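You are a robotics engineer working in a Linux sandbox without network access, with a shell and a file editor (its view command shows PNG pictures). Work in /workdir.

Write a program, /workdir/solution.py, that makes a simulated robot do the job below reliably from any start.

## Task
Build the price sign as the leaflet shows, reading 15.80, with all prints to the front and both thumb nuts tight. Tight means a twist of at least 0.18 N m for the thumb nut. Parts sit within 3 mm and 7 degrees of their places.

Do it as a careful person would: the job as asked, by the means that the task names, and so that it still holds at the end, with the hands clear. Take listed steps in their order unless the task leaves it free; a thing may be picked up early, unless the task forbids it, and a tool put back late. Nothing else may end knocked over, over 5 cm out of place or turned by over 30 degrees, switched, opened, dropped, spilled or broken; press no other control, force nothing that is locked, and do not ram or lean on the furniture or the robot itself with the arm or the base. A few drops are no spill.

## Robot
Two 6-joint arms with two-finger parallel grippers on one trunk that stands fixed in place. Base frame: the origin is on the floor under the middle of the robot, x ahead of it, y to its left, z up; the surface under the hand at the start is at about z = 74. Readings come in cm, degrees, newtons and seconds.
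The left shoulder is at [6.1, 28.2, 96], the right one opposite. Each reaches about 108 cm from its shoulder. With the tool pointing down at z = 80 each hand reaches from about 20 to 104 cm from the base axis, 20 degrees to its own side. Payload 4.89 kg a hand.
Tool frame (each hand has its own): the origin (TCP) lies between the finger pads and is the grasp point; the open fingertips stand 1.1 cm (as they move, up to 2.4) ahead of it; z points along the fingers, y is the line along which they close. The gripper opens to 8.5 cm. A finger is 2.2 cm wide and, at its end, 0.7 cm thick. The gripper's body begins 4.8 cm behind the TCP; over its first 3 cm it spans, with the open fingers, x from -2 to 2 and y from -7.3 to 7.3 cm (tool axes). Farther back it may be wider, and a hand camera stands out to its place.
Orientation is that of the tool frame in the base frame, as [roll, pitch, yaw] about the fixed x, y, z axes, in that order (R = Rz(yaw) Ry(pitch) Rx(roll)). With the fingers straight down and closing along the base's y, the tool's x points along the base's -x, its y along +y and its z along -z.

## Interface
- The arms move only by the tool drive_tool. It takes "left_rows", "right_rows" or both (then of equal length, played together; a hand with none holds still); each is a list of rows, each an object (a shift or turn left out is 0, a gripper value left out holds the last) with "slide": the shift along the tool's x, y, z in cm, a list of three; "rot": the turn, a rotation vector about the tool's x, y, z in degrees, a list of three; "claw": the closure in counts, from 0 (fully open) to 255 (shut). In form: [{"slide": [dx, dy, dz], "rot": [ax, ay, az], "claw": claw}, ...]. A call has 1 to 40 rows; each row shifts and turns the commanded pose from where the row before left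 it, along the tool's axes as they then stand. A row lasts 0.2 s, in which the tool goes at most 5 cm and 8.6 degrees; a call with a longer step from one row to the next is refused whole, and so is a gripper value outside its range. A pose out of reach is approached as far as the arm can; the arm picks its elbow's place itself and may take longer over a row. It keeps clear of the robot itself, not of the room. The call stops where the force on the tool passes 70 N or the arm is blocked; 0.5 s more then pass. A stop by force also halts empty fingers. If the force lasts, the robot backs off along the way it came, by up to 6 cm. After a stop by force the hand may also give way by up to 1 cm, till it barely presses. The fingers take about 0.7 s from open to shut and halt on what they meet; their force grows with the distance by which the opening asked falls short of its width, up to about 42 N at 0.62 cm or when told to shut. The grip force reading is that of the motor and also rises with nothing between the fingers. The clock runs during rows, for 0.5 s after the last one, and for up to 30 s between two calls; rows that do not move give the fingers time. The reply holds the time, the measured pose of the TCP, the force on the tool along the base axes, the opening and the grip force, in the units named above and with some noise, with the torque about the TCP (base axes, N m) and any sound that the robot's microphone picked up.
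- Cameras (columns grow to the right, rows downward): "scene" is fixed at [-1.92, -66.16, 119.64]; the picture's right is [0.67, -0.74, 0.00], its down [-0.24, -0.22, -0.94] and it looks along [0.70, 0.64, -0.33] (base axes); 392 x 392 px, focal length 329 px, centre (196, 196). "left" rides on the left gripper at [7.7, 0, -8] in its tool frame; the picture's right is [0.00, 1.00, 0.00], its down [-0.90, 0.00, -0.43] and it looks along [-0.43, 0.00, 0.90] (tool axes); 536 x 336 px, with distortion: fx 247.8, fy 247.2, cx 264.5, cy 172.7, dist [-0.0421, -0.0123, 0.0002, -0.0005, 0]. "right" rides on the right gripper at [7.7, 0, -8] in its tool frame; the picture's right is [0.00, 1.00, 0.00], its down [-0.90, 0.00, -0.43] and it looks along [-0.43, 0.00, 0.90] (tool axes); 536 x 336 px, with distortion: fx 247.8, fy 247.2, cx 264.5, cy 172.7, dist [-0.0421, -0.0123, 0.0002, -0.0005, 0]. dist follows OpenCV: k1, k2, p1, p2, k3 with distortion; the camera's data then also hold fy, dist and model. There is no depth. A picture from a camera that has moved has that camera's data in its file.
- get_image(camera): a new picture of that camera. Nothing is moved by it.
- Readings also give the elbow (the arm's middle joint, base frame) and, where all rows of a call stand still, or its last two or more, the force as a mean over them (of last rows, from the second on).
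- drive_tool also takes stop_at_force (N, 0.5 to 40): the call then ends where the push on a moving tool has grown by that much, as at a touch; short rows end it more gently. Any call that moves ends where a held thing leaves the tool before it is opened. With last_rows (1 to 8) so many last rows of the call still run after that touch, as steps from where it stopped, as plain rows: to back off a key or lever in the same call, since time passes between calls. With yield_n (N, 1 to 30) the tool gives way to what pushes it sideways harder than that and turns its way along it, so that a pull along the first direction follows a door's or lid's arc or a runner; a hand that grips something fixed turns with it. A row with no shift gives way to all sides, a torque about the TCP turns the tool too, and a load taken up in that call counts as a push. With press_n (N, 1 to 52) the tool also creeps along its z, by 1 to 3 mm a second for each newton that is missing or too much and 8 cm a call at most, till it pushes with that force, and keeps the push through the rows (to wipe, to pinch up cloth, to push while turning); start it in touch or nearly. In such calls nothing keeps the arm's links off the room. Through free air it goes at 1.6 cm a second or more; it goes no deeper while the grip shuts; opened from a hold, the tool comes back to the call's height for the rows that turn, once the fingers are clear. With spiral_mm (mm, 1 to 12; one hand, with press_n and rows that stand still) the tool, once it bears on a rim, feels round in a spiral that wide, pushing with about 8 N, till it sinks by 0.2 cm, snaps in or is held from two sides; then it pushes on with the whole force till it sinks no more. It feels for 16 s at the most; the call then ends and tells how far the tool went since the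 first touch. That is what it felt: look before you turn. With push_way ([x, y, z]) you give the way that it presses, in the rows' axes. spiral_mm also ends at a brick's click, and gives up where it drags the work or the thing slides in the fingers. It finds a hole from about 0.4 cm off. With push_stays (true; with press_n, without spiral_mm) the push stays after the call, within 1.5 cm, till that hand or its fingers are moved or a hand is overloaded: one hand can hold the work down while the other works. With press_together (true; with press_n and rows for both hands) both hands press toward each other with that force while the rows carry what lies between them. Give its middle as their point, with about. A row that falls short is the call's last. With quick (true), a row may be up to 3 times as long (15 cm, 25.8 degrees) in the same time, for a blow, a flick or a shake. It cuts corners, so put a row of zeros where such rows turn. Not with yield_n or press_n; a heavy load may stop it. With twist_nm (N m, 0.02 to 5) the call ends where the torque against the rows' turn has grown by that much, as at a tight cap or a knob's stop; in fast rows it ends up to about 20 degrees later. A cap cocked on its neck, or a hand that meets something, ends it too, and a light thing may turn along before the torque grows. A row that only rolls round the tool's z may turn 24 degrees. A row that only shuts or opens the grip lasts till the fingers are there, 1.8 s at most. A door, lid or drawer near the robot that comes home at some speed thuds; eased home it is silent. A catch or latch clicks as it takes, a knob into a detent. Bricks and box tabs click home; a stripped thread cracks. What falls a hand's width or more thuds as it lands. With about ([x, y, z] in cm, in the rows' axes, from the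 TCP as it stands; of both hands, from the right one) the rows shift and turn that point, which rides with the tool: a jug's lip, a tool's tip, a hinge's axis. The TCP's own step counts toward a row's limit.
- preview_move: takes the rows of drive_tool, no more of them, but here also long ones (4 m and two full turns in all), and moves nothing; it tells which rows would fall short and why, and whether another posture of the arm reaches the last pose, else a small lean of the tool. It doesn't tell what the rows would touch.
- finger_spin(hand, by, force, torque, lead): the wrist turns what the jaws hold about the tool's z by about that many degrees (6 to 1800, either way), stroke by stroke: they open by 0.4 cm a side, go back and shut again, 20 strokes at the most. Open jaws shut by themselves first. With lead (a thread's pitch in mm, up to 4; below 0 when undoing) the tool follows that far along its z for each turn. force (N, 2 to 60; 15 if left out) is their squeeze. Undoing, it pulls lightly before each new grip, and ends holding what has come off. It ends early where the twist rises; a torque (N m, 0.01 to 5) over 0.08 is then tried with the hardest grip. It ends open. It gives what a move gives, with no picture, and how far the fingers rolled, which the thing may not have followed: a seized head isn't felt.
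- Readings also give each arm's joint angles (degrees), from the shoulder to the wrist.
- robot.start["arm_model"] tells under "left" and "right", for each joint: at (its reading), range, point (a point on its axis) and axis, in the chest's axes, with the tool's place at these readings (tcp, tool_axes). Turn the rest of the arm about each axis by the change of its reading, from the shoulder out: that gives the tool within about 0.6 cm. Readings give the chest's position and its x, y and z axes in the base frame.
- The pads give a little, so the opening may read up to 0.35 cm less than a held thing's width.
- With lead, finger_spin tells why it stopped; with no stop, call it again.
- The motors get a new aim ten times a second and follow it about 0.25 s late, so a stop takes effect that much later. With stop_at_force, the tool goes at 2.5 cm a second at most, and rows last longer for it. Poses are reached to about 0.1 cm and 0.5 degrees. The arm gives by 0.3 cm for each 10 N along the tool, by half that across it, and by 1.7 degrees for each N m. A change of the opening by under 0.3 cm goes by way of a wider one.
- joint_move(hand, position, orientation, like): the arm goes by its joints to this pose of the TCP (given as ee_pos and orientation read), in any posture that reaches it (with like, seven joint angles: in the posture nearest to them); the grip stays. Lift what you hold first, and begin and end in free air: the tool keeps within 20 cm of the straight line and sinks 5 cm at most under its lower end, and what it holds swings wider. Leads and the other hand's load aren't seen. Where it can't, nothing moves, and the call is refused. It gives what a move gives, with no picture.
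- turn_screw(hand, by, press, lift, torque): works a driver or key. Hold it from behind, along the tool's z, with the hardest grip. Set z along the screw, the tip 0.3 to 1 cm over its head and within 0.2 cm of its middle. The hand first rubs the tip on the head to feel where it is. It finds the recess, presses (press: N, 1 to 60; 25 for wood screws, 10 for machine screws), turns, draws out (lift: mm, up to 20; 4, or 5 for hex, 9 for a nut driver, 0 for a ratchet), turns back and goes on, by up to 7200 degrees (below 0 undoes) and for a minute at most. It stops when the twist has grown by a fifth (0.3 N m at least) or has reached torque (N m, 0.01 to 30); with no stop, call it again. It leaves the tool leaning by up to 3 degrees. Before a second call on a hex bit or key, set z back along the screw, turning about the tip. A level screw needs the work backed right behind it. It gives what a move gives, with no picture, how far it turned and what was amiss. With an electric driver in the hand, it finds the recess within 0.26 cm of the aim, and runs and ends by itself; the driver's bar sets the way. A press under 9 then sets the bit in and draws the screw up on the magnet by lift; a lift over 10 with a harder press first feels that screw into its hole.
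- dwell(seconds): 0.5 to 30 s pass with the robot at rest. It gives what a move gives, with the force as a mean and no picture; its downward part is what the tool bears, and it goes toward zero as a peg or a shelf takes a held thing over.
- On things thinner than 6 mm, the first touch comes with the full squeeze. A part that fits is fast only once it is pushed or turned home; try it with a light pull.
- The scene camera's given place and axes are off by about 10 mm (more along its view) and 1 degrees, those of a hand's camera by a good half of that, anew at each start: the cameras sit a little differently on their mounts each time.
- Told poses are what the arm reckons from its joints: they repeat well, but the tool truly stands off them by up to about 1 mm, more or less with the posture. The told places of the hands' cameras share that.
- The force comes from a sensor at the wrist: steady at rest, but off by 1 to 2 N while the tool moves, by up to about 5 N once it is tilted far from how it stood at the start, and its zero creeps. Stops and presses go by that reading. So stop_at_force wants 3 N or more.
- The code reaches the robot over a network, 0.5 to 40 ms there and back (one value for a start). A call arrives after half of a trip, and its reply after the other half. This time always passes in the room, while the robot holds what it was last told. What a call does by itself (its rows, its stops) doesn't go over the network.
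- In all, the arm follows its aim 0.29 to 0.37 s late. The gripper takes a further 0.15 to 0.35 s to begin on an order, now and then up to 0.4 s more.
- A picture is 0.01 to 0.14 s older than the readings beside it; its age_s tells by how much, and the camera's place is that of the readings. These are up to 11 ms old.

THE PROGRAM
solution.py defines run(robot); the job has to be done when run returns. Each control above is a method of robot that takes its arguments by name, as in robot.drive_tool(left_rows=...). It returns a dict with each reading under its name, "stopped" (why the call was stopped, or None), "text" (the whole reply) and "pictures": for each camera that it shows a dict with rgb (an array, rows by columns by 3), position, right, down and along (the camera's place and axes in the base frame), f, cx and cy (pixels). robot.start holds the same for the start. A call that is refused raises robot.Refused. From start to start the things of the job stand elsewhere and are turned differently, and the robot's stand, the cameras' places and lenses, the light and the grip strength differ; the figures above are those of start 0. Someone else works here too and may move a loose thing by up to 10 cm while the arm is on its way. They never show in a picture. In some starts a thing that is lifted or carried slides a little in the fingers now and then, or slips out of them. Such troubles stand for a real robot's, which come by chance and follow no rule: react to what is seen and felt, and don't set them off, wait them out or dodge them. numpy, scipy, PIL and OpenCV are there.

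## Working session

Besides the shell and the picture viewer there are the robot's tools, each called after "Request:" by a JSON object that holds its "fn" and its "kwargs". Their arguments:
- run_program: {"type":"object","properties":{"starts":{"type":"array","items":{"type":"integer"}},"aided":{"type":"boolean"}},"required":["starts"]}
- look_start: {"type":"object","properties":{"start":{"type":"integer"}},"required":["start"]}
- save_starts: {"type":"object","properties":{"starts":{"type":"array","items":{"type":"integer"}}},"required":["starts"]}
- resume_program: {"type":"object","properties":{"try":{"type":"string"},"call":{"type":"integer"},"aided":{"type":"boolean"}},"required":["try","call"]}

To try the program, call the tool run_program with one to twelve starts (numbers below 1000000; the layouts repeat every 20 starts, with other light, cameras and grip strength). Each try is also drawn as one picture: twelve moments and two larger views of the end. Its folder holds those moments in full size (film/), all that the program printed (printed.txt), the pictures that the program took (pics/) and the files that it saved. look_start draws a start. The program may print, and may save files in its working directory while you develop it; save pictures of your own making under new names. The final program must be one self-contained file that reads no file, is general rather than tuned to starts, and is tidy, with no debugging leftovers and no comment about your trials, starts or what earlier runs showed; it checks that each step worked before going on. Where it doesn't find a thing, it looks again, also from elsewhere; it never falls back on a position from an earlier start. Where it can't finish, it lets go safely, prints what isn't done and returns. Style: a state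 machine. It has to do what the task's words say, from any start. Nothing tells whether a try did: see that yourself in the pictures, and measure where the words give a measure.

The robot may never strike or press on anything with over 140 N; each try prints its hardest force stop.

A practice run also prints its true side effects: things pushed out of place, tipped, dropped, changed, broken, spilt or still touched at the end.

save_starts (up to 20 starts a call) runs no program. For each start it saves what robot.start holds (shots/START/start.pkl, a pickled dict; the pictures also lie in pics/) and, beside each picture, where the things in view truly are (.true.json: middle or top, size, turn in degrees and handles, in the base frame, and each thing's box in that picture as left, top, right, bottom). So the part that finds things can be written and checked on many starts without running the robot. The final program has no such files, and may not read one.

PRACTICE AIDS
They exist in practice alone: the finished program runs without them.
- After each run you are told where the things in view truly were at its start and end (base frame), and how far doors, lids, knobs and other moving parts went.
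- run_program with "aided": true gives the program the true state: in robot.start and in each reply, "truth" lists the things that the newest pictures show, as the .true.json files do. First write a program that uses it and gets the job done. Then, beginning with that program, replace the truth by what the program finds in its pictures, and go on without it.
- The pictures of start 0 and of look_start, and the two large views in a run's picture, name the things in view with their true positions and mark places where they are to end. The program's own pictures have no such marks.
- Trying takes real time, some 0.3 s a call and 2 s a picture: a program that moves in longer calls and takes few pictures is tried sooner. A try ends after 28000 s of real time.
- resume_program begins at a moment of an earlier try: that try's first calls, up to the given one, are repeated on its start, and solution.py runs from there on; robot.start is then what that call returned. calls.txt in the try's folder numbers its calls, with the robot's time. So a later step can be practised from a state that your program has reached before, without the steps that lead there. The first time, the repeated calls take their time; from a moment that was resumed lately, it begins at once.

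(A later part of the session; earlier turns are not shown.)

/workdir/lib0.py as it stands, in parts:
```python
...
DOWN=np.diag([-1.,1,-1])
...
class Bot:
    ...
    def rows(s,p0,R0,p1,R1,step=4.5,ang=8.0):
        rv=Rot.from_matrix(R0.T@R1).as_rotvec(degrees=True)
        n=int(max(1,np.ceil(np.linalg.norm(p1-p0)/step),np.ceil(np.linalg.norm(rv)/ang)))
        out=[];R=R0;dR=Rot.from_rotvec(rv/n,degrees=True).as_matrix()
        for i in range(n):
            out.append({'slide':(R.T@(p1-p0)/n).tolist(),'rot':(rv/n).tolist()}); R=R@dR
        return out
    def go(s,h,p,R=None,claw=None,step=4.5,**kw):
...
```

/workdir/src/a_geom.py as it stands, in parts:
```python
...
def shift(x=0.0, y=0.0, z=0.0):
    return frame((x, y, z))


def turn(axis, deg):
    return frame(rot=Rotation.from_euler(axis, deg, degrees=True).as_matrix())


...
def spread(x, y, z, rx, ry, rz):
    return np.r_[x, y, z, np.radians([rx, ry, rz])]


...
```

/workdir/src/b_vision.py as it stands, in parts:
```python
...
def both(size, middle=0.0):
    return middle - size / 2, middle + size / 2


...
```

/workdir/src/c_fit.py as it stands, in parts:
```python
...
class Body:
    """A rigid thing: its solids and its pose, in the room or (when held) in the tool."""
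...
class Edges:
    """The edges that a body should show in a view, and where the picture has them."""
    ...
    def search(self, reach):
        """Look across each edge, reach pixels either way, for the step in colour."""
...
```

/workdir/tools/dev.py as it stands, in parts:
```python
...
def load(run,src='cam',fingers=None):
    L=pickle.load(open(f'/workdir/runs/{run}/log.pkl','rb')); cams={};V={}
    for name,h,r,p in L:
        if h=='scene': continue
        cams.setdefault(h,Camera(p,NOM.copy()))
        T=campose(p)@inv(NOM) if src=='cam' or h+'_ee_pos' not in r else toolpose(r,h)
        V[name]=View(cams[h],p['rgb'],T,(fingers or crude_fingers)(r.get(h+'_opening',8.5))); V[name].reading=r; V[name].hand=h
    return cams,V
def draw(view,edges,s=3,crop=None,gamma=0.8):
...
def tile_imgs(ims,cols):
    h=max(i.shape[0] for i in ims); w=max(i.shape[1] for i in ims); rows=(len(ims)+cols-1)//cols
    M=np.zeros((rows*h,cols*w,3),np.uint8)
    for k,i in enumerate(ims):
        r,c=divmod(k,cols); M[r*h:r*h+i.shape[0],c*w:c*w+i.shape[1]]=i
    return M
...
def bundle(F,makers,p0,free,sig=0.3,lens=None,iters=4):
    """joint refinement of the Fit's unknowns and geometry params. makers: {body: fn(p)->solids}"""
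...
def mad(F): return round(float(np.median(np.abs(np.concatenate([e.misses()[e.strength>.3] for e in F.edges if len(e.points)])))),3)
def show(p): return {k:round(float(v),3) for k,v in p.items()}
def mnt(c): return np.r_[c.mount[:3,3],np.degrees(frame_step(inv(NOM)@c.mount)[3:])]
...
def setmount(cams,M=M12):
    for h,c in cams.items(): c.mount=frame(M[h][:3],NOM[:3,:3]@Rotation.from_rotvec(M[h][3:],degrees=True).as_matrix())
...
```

View /workdir/v/a.png

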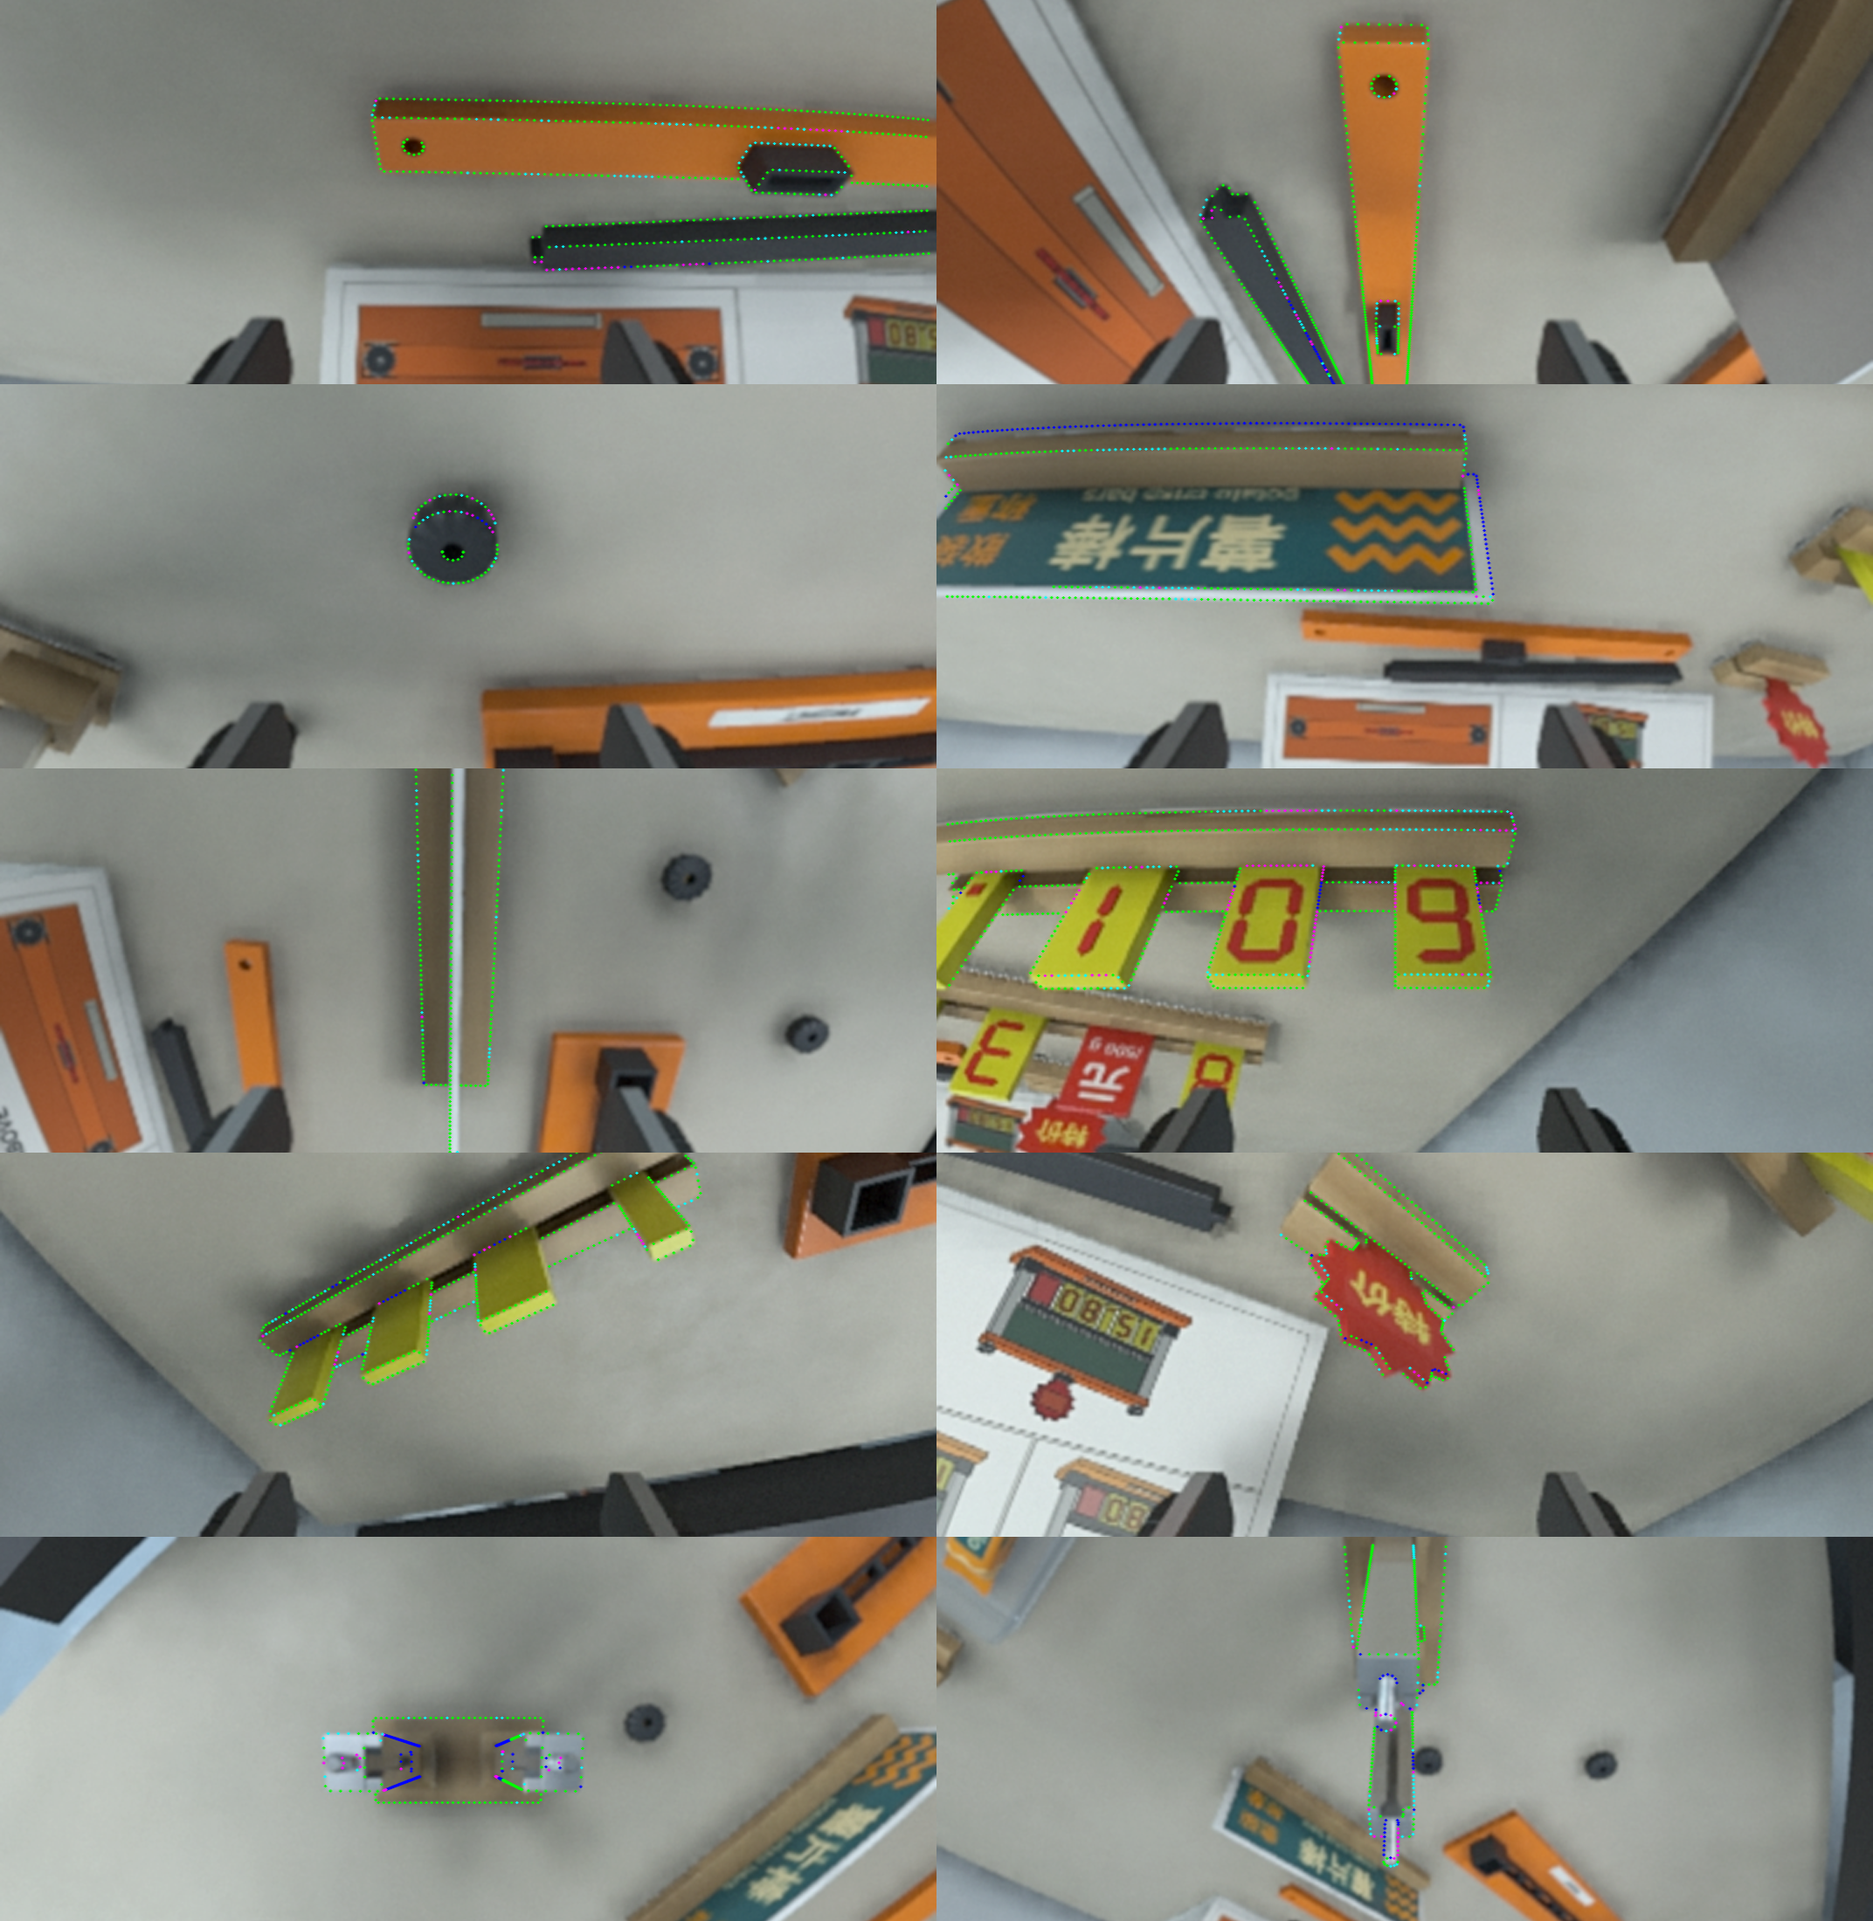

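```bash
cd /workdir
cat > tools/t5.py <<'E'
exec(open('/workdir/tools/dev.py').read())
cams,V=load('004_start12','tool',lambda o:[]); setmount(cams)
def mk(o):
    def f(p):
        tip=p[f't{int(round(o*10))}']; S=[]
        for s in(-1,1):
            S+=[box('pad',(p['x']-.02,p['x']),(s*(o/2+p['y0']),s*(o/2+p['y1'])),(tip-p['len'],tip)),
                box('rubber',(-p['xf'],p['x']-.02),(s*(o/2+p['r0']),s*(o/2+p['y1'])),(tip-p['len'],tip)),
                box('rubber',(-.8,.8),(s*(o/2+p['y1']),s*(o/2+p['k1'])),(tip-5,tip-p['kz'])),
                box('unknown',(-2,2),(s*(o/2-.1),s*(o/2+5)),(tip-9,tip-4.3))]
        return S
    return f
p=dict(x=1.1,xf=1.1,y0=.1,y1=.72,r0=0,len=3.75,k1=1.35,kz=.8)
views=[];bodies={}
for h in('right','left'):
    for c in(0,60,120,180,220,235,255):
        v=V[f'{h}_f{c}']; o=v.reading[h+'_opening']; o={0:8.5,60:6.53,120:4.52,180:2.52,220:1.13,235:.65,255:0}[c]
        p[f't{int(round(o*10))}']=2.4-1.3*(o/8.5)**2.5
        b=Body([],np.eye(4),True); bodies[b]=mk(o); views.append((v,b))
for b,m in bodies.items(): b.solids=m(p)
class F: unknowns=[];priors=[]
for it,reach in enumerate((6,4,3,2.5,2.5)):
    if it==3: F.unknowns=[(c,'mount',spread(.03,.03,.03,.05,.05,.05)) for c in cams.values()]; F.priors=[c.mount for c in cams.values()]
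    F.edges=[Edges(v,b,[],3,1.6) for v,b in views]
    for e in F.edges: e.search(reach)
    p=bundle(F,bodies,p,list(p)); print(mad(F),show(p))
print([mnt(c) for c in cams.values()])
cv2.imwrite('v/a.png',tile_imgs([draw(views[i][0],F.edges,3,(100,190,436,320),.6) for i in(0,7,3,10,6,13)],2))
E
python3 tools/t5.py
```

```text
0.459 {'x': 1.085, 'xf': 1.126, 'y0': 0.144, 'y1': 0.679, 'r0': 0.015, 'len': 3.9, 'k1': 1.31, 'kz': 0.802, 't85': 1.177, 't65': 1.794, 't45': 2.184, 't25': 2.389, 't11': 2.416, 't6': 2.477, 't0': 2.442}
0.399 {'x': 1.061, 'xf': 1.133, 'y0': 0.156, 'y1': 0.682, 'r0': 0.018, 'len': 3.919, 'k1': 1.301, 'kz': 0.807, 't85': 1.191, 't65': 1.804, 't45': 2.22, 't25': 2.411, 't11': 2.474, 't6': 2.498, 't0': 2.453}
0.379 {'x': 1.057, 'xf': 1.132, 'y0': 0.157, 'y1': 0.682, 'r0': 0.018, 'len': 3.921, 'k1': 1.298, 'kz': 0.813, 't85': 1.19, 't65': 1.808, 't45': 2.238, 't25': 2.419, 't11': 2.502, 't6': 2.498, 't0': 2.46}
0.233 {'x': 1.163, 'xf': 1.034, 'y0': 0.153, 'y1': 0.677, 'r0': 0.016, 'len': 3.928, 'k1': 1.332, 'kz': 0.693, 't85': 1.186, 't65': 1.796, 't45': 2.233, 't25': 2.416, 't11': 2.504, 't6': 2.501, 't0': 2.458}
0.244 {'x': 1.172, 'xf': 1.029, 'y0': 0.153, 'y1': 0.676, 'r0': 0.017, 'len': 3.928, 'k1': 1.335, 'kz': 0.694, 't85': 1.187, 't65': 1.795, 't45': 2.243, 't25': 2.423, 't11': 2.518, 't6': 2.516, 't0': 2.471}
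[array([ 7.837,  0.443, -8.033,  0.027, -0.132, -0.389]), array([ 8.039,  0.194, -8.103, -0.524,  0.681, -0.104])]
```

View /workdir/v/a.png

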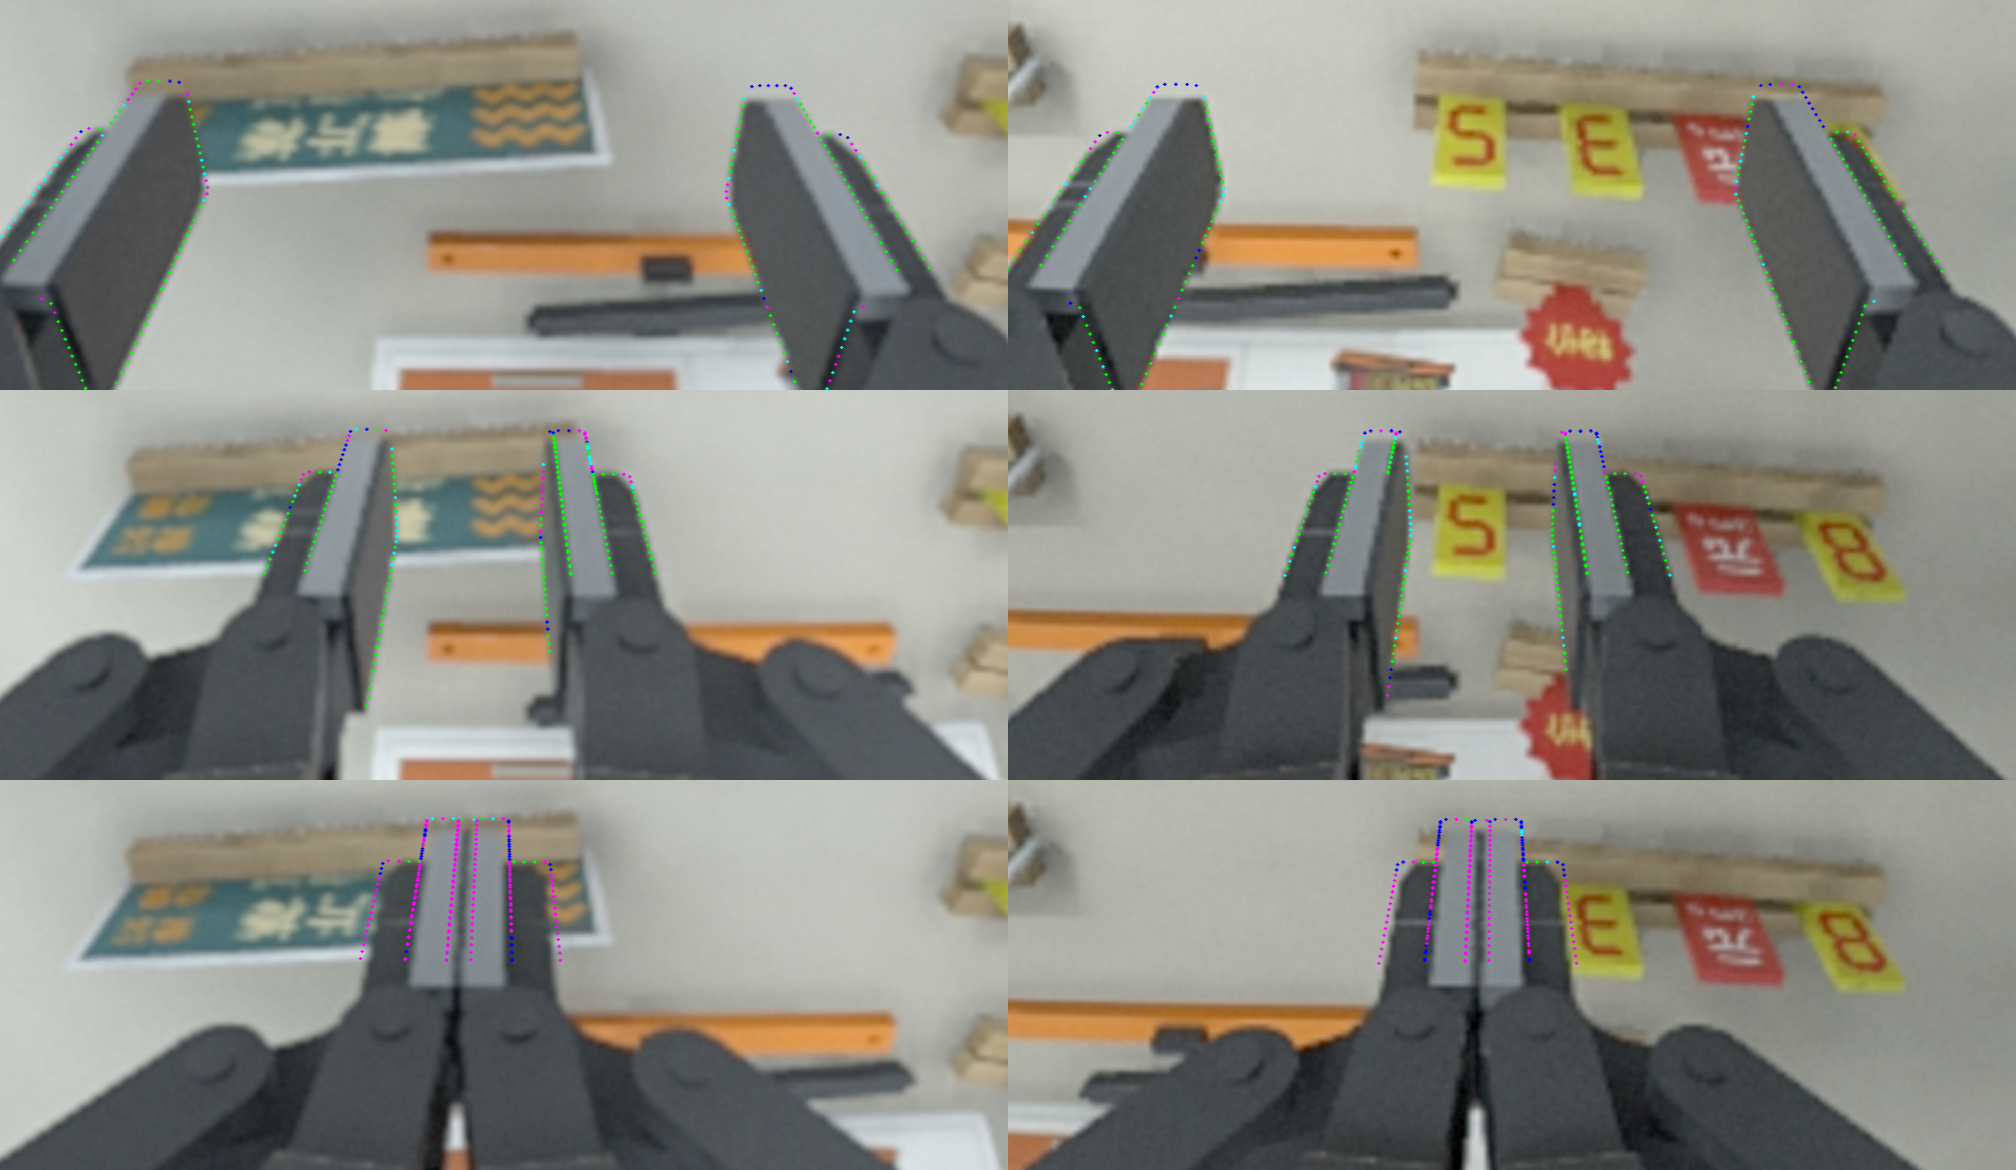

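```bash
cd /workdir
cat > src/d_parts.py <<'E'


# ---------------------------------------------------------------- the kit
# Every part has its origin in the middle of its foot, x along the sign in the way of reading,
# y to the back and z up. A post's groove lies on its +x side.

PLATE, POCKET_RIM, SOCKET_RIM, POST_X = 1.6, 2.8, 4.4, 13.3
TILE_HEIGHT, POST_HEIGHT, STUD_HEIGHT = 7.0, 16.0, 18.4
RACK_FLOOR, RACK_RIM = 0.8, 2.0
RACK_SLOTS = (-9.9, -3.3, 3.3, 9.9)
POCKETS = {'1': -9.87, '5': -5.77, '.': -2.57, '8': 0.63, '0': 4.73, 'unit': 9.23}
TILE_WIDTHS = {'.': 1.6, 'unit': 4.2}


def base_solids():
    solids = [box('orange', both(30.28), both(8.9), (0.35, 1.46)),
              box('white', both(10.05), both(1.25, -3.4), (1.63, 1.65)),
              box('black', both(23.4), both(1.48), (PLATE, 2.73)),
              box('unknown', both(23.8), both(0.8), (2.6, 2.74))]
    for x in (-POST_X, POST_X):
        solids += [box('black', both(2.87, x), both(2.87), (PLATE, 4.35)),
                   box('unknown', both(2.2, x), both(2.2), (4.2, 4.36))]
    return solids


def tile_solids(name):
    width = TILE_WIDTHS.get(name, 3.4)
    solids = [box('red' if name == 'unit' else 'yellow', both(width - 0.04), both(0.79), (0.02, 6.97))]
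    return solids + [box('unknown', both(width - 0.9), (-0.41, -0.39), (1.3, 6.3))]


def post_solids():
    return [box('steel', (-1, 0.4), both(2), (0, 15.97)), box('steel', (0.4, 1), both(2), (0, 7)),
            box('steel', (0.4, 1), (-1, -0.53), (7, 15.97)), box('steel', (0.4, 1), (0.53, 1), (7, 15.97)),
            box('unknown', (0.4, 0.98), both(1.06), (7, 15.4)), rod('unknown', 0, 0, 0.33, (15.97, STUD_HEIGHT))]


def bar_solids():
    return [box('black', both(24.36), both(1.78), (0.06, 1.34)), box('black', both(25.55), both(0.37), (0.1, 1.35))]


def board_solids():
    return [box('white', both(25.55), both(0.41), (0, 7.18)), box('teal', both(24.3), (-0.215, -0.2), (0.25, 6.98)),
            box('unknown', both(23), (-0.225, -0.2), (0.8, 6.3))]


def rail_solids():
    return [box('orange', both(29.17), both(2.39), (0.04, 1.18)), box('black', both(3.08), both(1.07), (1.18, 2.57)),
            box('unknown', both(2.4), both(0.5), (2.5, 2.58))] + \
           [rod('hole', x, 0, 0.36, (1.17, 1.19)) for x in (-POST_X, POST_X)]


def nut_solids():
    return [rod('black', 0, 0, 1.28, (0.6, 1.52)), rod('black', 0, 0, 0.93, (0, 0.6)),
            rod('hole', 0, 0, 0.3, (1.58, 1.6))]


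def star_solids():
    return [box('red', both(5.03), both(0.38), both(5.03), shift(z=5.2) @ turn('y', 45 + 30 * k)) for k in range(3)] + \
           [box('red', both(2.37), both(0.38), (0, 3)), box('unknown', both(4.4), (-0.2, -0.18), (4, 6.4))]


def rack_solids(length, slot):
    return [box('wood', both(length - 0.05), (s * slot / 2, s * 2.2), (0.6, 1.95)) for s in (-1, 1)] + \
           [box('unknown', both(length - 0.1), both(4.3), (0, 0.6))]


def post_holder_solids():
    return [box('wood', both(11.97), both(5.98), (0, 0.74))] + \
           [box('wood', both(3.7, x), both(3.7), (0.74, 2.97)) for x in (-3.5, 3.5)]


def finger_tip(opening):
    """How far the fingertips stand ahead of the grasp point."""
    return 2.4 - 1.3 * (max(opening, 0.0) / 8.5) ** 2.5


def finger_solids(opening):
    tip, y, solids = finger_tip(opening), opening / 2, []
    for s in (-1, 1):
        solids += [box('unknown', both(2.3), (s * (y - 0.03), s * (y + 0.78)), (tip - 4, tip + 0.05)),
                   box('unknown', both(1.9), (s * (y + 0.7), s * (y + 1.5)), (tip - 5, tip - 0.7)),
                   box('unknown', both(4.2), (s * (y + 0.1), s * (y + 2.4)), (-9, tip - 3.2)),
                   box('unknown', both(3.2), (s * y, s * max(y + 5.0, 6.6)), (-9, tip - 3.7))]
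    return solids
E
cat lib0.py > solution.py; cat >> solution.py <<'E'
def run(robot):
    b=Bot(robot); h='right'
    def d(rows,**k):
        b.last=robot.drive_tool(right_rows=rows,**k); r=b.last
        print(rows[0],len(rows),k,'->',r['right_ee_pos'],r['right_orientation'],r['right_ft_force'],r['clock'],r['stopped'])
    print(b.last['right_ee_pos'],b.last['right_orientation'])
    d([{'slide':[0,0,4]}]*3)
    for i in range(2): d([{}])
    d([{}]*5)
    d([{'slide':[0,4,0]}]*3+[{}]*2)
    d([{}])
    d([{'slide':[-4,0,0]}]*3+[{}]*4)
    d([{}])
    for s in (0.02,0.02,0.05,-0.05,-0.05,0.1): d([{'slide':[s,s,s]}])
    d([{'rot':[0,0,8]}]*5); d([{}]); d([{'rot':[0,0,.1]}]); d([{'rot':[.2,.2,.2]}]); d([{'rot':[-.2,-.2,-.2]}]); d([{'rot':[0,0,-20]}]*2)
    b.go(h,[36,-25,80],DOWN,claw=255); d([{}]*3)
    d([{'slide':[0,0,.1]}]*40,stop_at_force=4); print(b.last['text']); d([{}]*3)
    d([{'slide':[0,0,-1]}]); d([{}]*3)
    d([{'slide':[0,0,.3]}]*10,stop_at_force=4); d([{}]*3)
    d([{'slide':[0,0,-1]}]); d([{}]*3)
    d([{'slide':[0,0,.04]}]*40,stop_at_force=4); d([{}]*3)
    d([{'slide':[0,0,.1]}]); d([{'slide':[0,0,.1]}]); d([{'slide':[0,0,.1]}]); d([{}]*3); d([{}]*3)
    d([{'slide':[0,0,-1]}]); d([{}]*3)
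    print(robot.preview_move(right_rows=[{'slide':[-80,0,0]}])['text'])
E
```

```text
(no output)
```

Request:
{"fn": "run_program", "kwargs": {"starts": [12]}}

```text
start 12: the program ran to its end; ended at 57 s after 40 calls; force stops 1, the hardest at 70 N; side effects: none; picture: runs/006_start12/film.png
truly, at the start (base frame, cm): sign base middle [48.4, 0.6, 76.2], turned -85.0 degrees; number one tile middle [48.1, 31.2, 78.3], turned -76.0 degrees; number five tile middle [62.0, 14.1, 78.3], turned -95.0 degrees; decimal point tile middle [49.7, 24.8, 78.3], turned -76.0 degrees; number eight tile middle [63.8, 33.8, 78.3], turned -95.0 degrees; number zero tile middle [46.5, 37.6, 78.3], turned -76.0 degrees; unit tile middle [63.3, 27.3, 78.3], turned -95.0 degrees; grooved post middle [44.8, -34.5, 84.0], turned -127.0 degrees; grooved post middle [40.6, -40.2, 84.0], turned 53.0 degrees; middle bar middle [79.5, 0.3, 74.7], turned -85.0 degrees; name board middle [61.3, -22.1, 78.4], turned -85.0 degrees; top rail middle [74.3, -4.0, 75.3], turned 90.0 degrees; offer star middle [76.4, 20.2, 79.2], turned -103.0 degrees; thumb nut middle [36.5, -16.0, 74.8], turned -41.0 degrees; thumb nut middle [48.4, -25.3, 74.8], turned 136.0 degrees; number six tile middle [44.9, 44.0, 78.3], turned -76.0 degrees
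truly, at the end (base frame, cm): sign base middle [48.4, 0.6, 76.2], turned -85.0 degrees; number one tile middle [48.1, 31.2, 78.3], turned -76.0 degrees; number five tile middle [62.0, 14.1, 78.3], turned -95.0 degrees; decimal point tile middle [49.7, 24.8, 78.3], turned -76.0 degrees; number eight tile middle [63.8, 33.8, 78.3], turned -95.0 degrees; number zero tile middle [46.5, 37.6, 78.3], turned -76.0 degrees; unit tile middle [63.3, 27.3, 78.3], turned -95.0 degrees; grooved post middle [44.8, -34.5, 84.0], turned -127.0 degrees; grooved post middle [40.6, -40.2, 84.0], turned 53.0 degrees; middle bar middle [79.5, 0.3, 74.7], turned -85.0 degrees; name board middle [61.3, -22.1, 78.4], turned -85.0 degrees; top rail middle [74.3, -4.0, 75.3], turned 90.0 degrees; offer star middle [76.4, 20.2, 79.2], turned -103.0 degrees; thumb nut middle [36.5, -16.0, 74.8], turned -41.0 degrees; thumb nut middle [48.4, -25.3, 74.8], turned 136.0 degrees; post holder middle [42.7, -37.4, 75.5], turned -127.0 degrees
09, 0.01]
right_opening: 0.0
right_gripper_force: 25.3
right_joint angles: [6.5, 11.8, 0.0, 148.7, 160.3, 89.9, 6.4]
right_elbow: [14.6, -40.29, 137.59]
right joints allow a turn about the tool's z of: [160.0, -180.0]
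chest position: [0.0, -0.02, 96.0]
chest axes: [[1.0, 0.0, 0.0], [0.0, 1.0, 0.0], [0.0, 0.0, 1.0]]
stopped in row 40 (right hand): the force on the tool changed by as much as was asked; the commanded pose now lies on the row's line, as far along as the tool got
{} 3 {} -> [35.95, -25.06, 76.39] [179.9, -0.2, -180.0] [-0.6, 0.2, 0.3] 35.6 None
{'slide': [0, 0, -1]} 1 {} -> [35.96, -25.04, 77.41] [179.9, -0.2, -179.9] [-0.1, 0.1, -0.5] 36.4 None
{} 3 {} -> [35.95, -25.04, 77.41] [179.9, -0.2, -180.0] [0.1, -0.3, -0.5] 37.7 None
{'slide': [0, 0, 0.3]} 10 {'stop_at_force': 4} -> [35.98, -25.07, 76.4] [179.9, -0.2, -180.0] [-0.3, 0.2, 0.3] 39.4 stopped in row 6 (right hand): the force on the tool passed its limit at 70 N (the readings are from after the stop); the commanded pose is now the measured one
{} 3 {} -> [35.98, -25.06, 76.39] [179.9, -0.2, -180.0] [0.2, -0.4, 0.9] 40.6 None
{'slide': [0, 0, -1]} 1 {} -> [35.95, -25.06, 77.43] [179.9, -0.2, -179.9] [-0.6, -0.3, -0.3] 41.5 None
{} 3 {} -> [35.95, -25.06, 77.43] [179.9, -0.2, -179.9] [-0.3, 0.4, -0.2] 42.8 None
{'slide': [0, 0, 0.04]} 40 {'stop_at_force': 4} -> [35.89, -25.08, 76.38] [179.9, -0.2, -180.0] [-0.2, -0.2, 0.2] 48.8 stopped in row 27 (right hand): the force on the tool changed by as much as was asked; the commanded pose now lies on the row's line, as far along as the tool got
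{} 3 {} -> [35.9, -25.08, 76.39] [179.9, -0.2, -180.0] [-0.4, -0.1, 0.1] 50.0 None
{'slide': [0, 0, 0.1]} 1 {} -> [35.89, -25.08, 76.38] [179.9, -0.2, -180.0] [-0.9, -0.4, 2.9] 50.9 None
{'slide': [0, 0, 0.1]} 1 {} -> [35.89, -25.08, 76.38] [179.9, -0.1, -180.0] [-1.5, -0.5, 5.9] 51.8 None
{'slide': [0, 0, 0.1]} 1 {} -> [35.89, -25.08, 76.38] [179.9, -0.1, -180.0] [-2.3, -0.5, 8.9] 52.7 None
{} 3 {} -> [35.89, -25.08, 76.38] [179.9, -0.1, -180.0] [-2.3, -0.4, 9.0] 54.0 None
{} 3 {} -> [35.89, -25.08, 76.38] [179.9, -0.1, -180.0] [-2.3, -0.7, 9.4] 55.3 None
{'slide': [0, 0, -1]} 1 {} -> [35.9, -25.08, 77.08] [179.9, -0.2, -180.0] [-0.2, -0.2, -0.4] 56.1 None
{} 3 {} -> [35.91, -25.08, 77.08] [179.9, -0.2, -180.0] [-0.1, 0.1, -0.3] 57.4 None
right hand would fall short: row 1 (row 1: joint 3 at its end (1 is at the shoulder); short by 19.0 cm and 0.0 degrees; no clear posture reaches the last pose from here)
```

```bash
cd /workdir; head -28 runs/006_start12/printed.txt | cut -c1-170
```

```text
[54.03, -14.94, 108.0] [179.9, 0.0, 179.9]
{'slide': [0, 0, 4]} 3 {} -> [54.03, -14.92, 96.01] [179.9, -0.1, 179.9] [0.1, -0.4, 0.0] 1.3 None
{} 1 {} -> [54.02, -14.93, 96.0] [179.8, 0.0, 179.9] [-0.2, 0.1, 0.0] 2.2 None
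{} 1 {} -> [54.02, -14.93, 96.0] [179.8, 0.0, 179.9] [0.3, 0.2, 0.3] 3.1 None
{} 5 {} -> [54.02, -14.93, 96.0] [179.8, 0.0, 179.9] [-0.2, -0.1, 0.2] 4.7 None
{'slide': [0, 4, 0]} 5 {} -> [54.03, -2.86, 96.02] [179.9, -0.1, -180.0] [0.0, -0.1, -0.4] 6.4 None
{} 1 {} -> [54.04, -2.88, 96.03] [179.9, 0.0, -180.0] [0.1, -0.3, 0.0] 7.3 None
{'slide': [-4, 0, 0]} 7 {} -> [65.99, -2.92, 95.99] [179.9, 0.0, 179.9] [-0.5, 0.2, -0.3] 9.4 None
{} 1 {} -> [65.99, -2.92, 95.99] [179.9, 0.0, 179.9] [-0.7, 0.2, -0.4] 10.3 None
{'slide': [0.02, 0.02, 0.02]} 1 {} -> [65.99, -2.92, 95.99] [179.9, 0.0, 179.9] [-0.8, 0.3, -0.3] 11.2 None
{'slide': [0.02, 0.02, 0.02]} 1 {} -> [65.99, -2.92, 95.99] [179.9, 0.0, 179.9] [-0.4, 0.3, -0.4] 12.0 None
{'slide': [0.05, 0.05, 0.05]} 1 {} -> [65.91, -2.84, 95.88] [179.9, 0.0, 179.9] [-0.3, 0.0, -0.2] 12.9 None
{'slide': [-0.05, -0.05, -0.05]} 1 {} -> [66.05, -2.84, 96.0] [179.8, 0.0, 179.9] [-0.3, 0.1, -0.2] 13.8 None
{'slide': [-0.05, -0.05, -0.05]} 1 {} -> [66.05, -2.84, 95.99] [179.9, 0.0, 179.9] [-0.1, -0.1, -0.4] 14.7 None
{'slide': [0.1, 0.1, 0.1]} 1 {} -> [65.98, -2.8, 95.9] [179.9, 0.0, 179.9] [-0.5, -0.4, -0.2] 15.6 None
{'rot': [0, 0, 8]} 5 {} -> [65.98, -2.79, 95.9] [180.0, -0.1, 139.8] [0.0, 0.1, -0.3] 17.2 None
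{} 1 {} -> [65.98, -2.79, 95.9] [179.9, -0.1, 139.9] [-0.1, -0.1, 0.0] 18.1 None
{'rot': [0, 0, 0.1]} 1 {} -> [65.98, -2.79, 95.9] [179.9, -0.1, 139.9] [-0.1, 0.0, -0.3] 19.0 None
{'rot': [0.2, 0.2, 0.2]} 1 {} -> [65.98, -2.79, 95.9] [179.9, -0.1, 139.9] [-0.3, -0.3, 0.2] 19.9 None
{'rot': [-0.2, -0.2, -0.2]} 1 {} -> [65.98, -2.79, 95.9] [179.9, -0.1, 139.9] [-0.3, -0.1, -0.4] 20.8 None
{'rot': [0, 0, -20]} 2 {} -> [65.98, -2.79, 95.91] [179.8, 0.0, 179.9] [-0.1, -0.1, -0.6] 21.8 None
{} 3 {} -> [35.96, -25.0, 80.07] [179.9, -0.2, -180.0] [0.2, -0.2, 0.1] 25.8 None
{'slide': [0, 0, 0.1]} 40 {'stop_at_force': 4} -> [35.95, -25.06, 76.39] [179.9, -0.2, -180.0] [-0.5, 0.2, 0.6] 34.3 stopped in row 40 (right hand): the force on the tool
clock: 34.3
left_ee_pos: [45.81, 32.32, 108.19]
left_orientation: [-180.0, 0.0, -180.0]
left_ft_force: [-0.6, -0.3, 0.0]
left_torque: [0.05, -0.08, -0.03]
```

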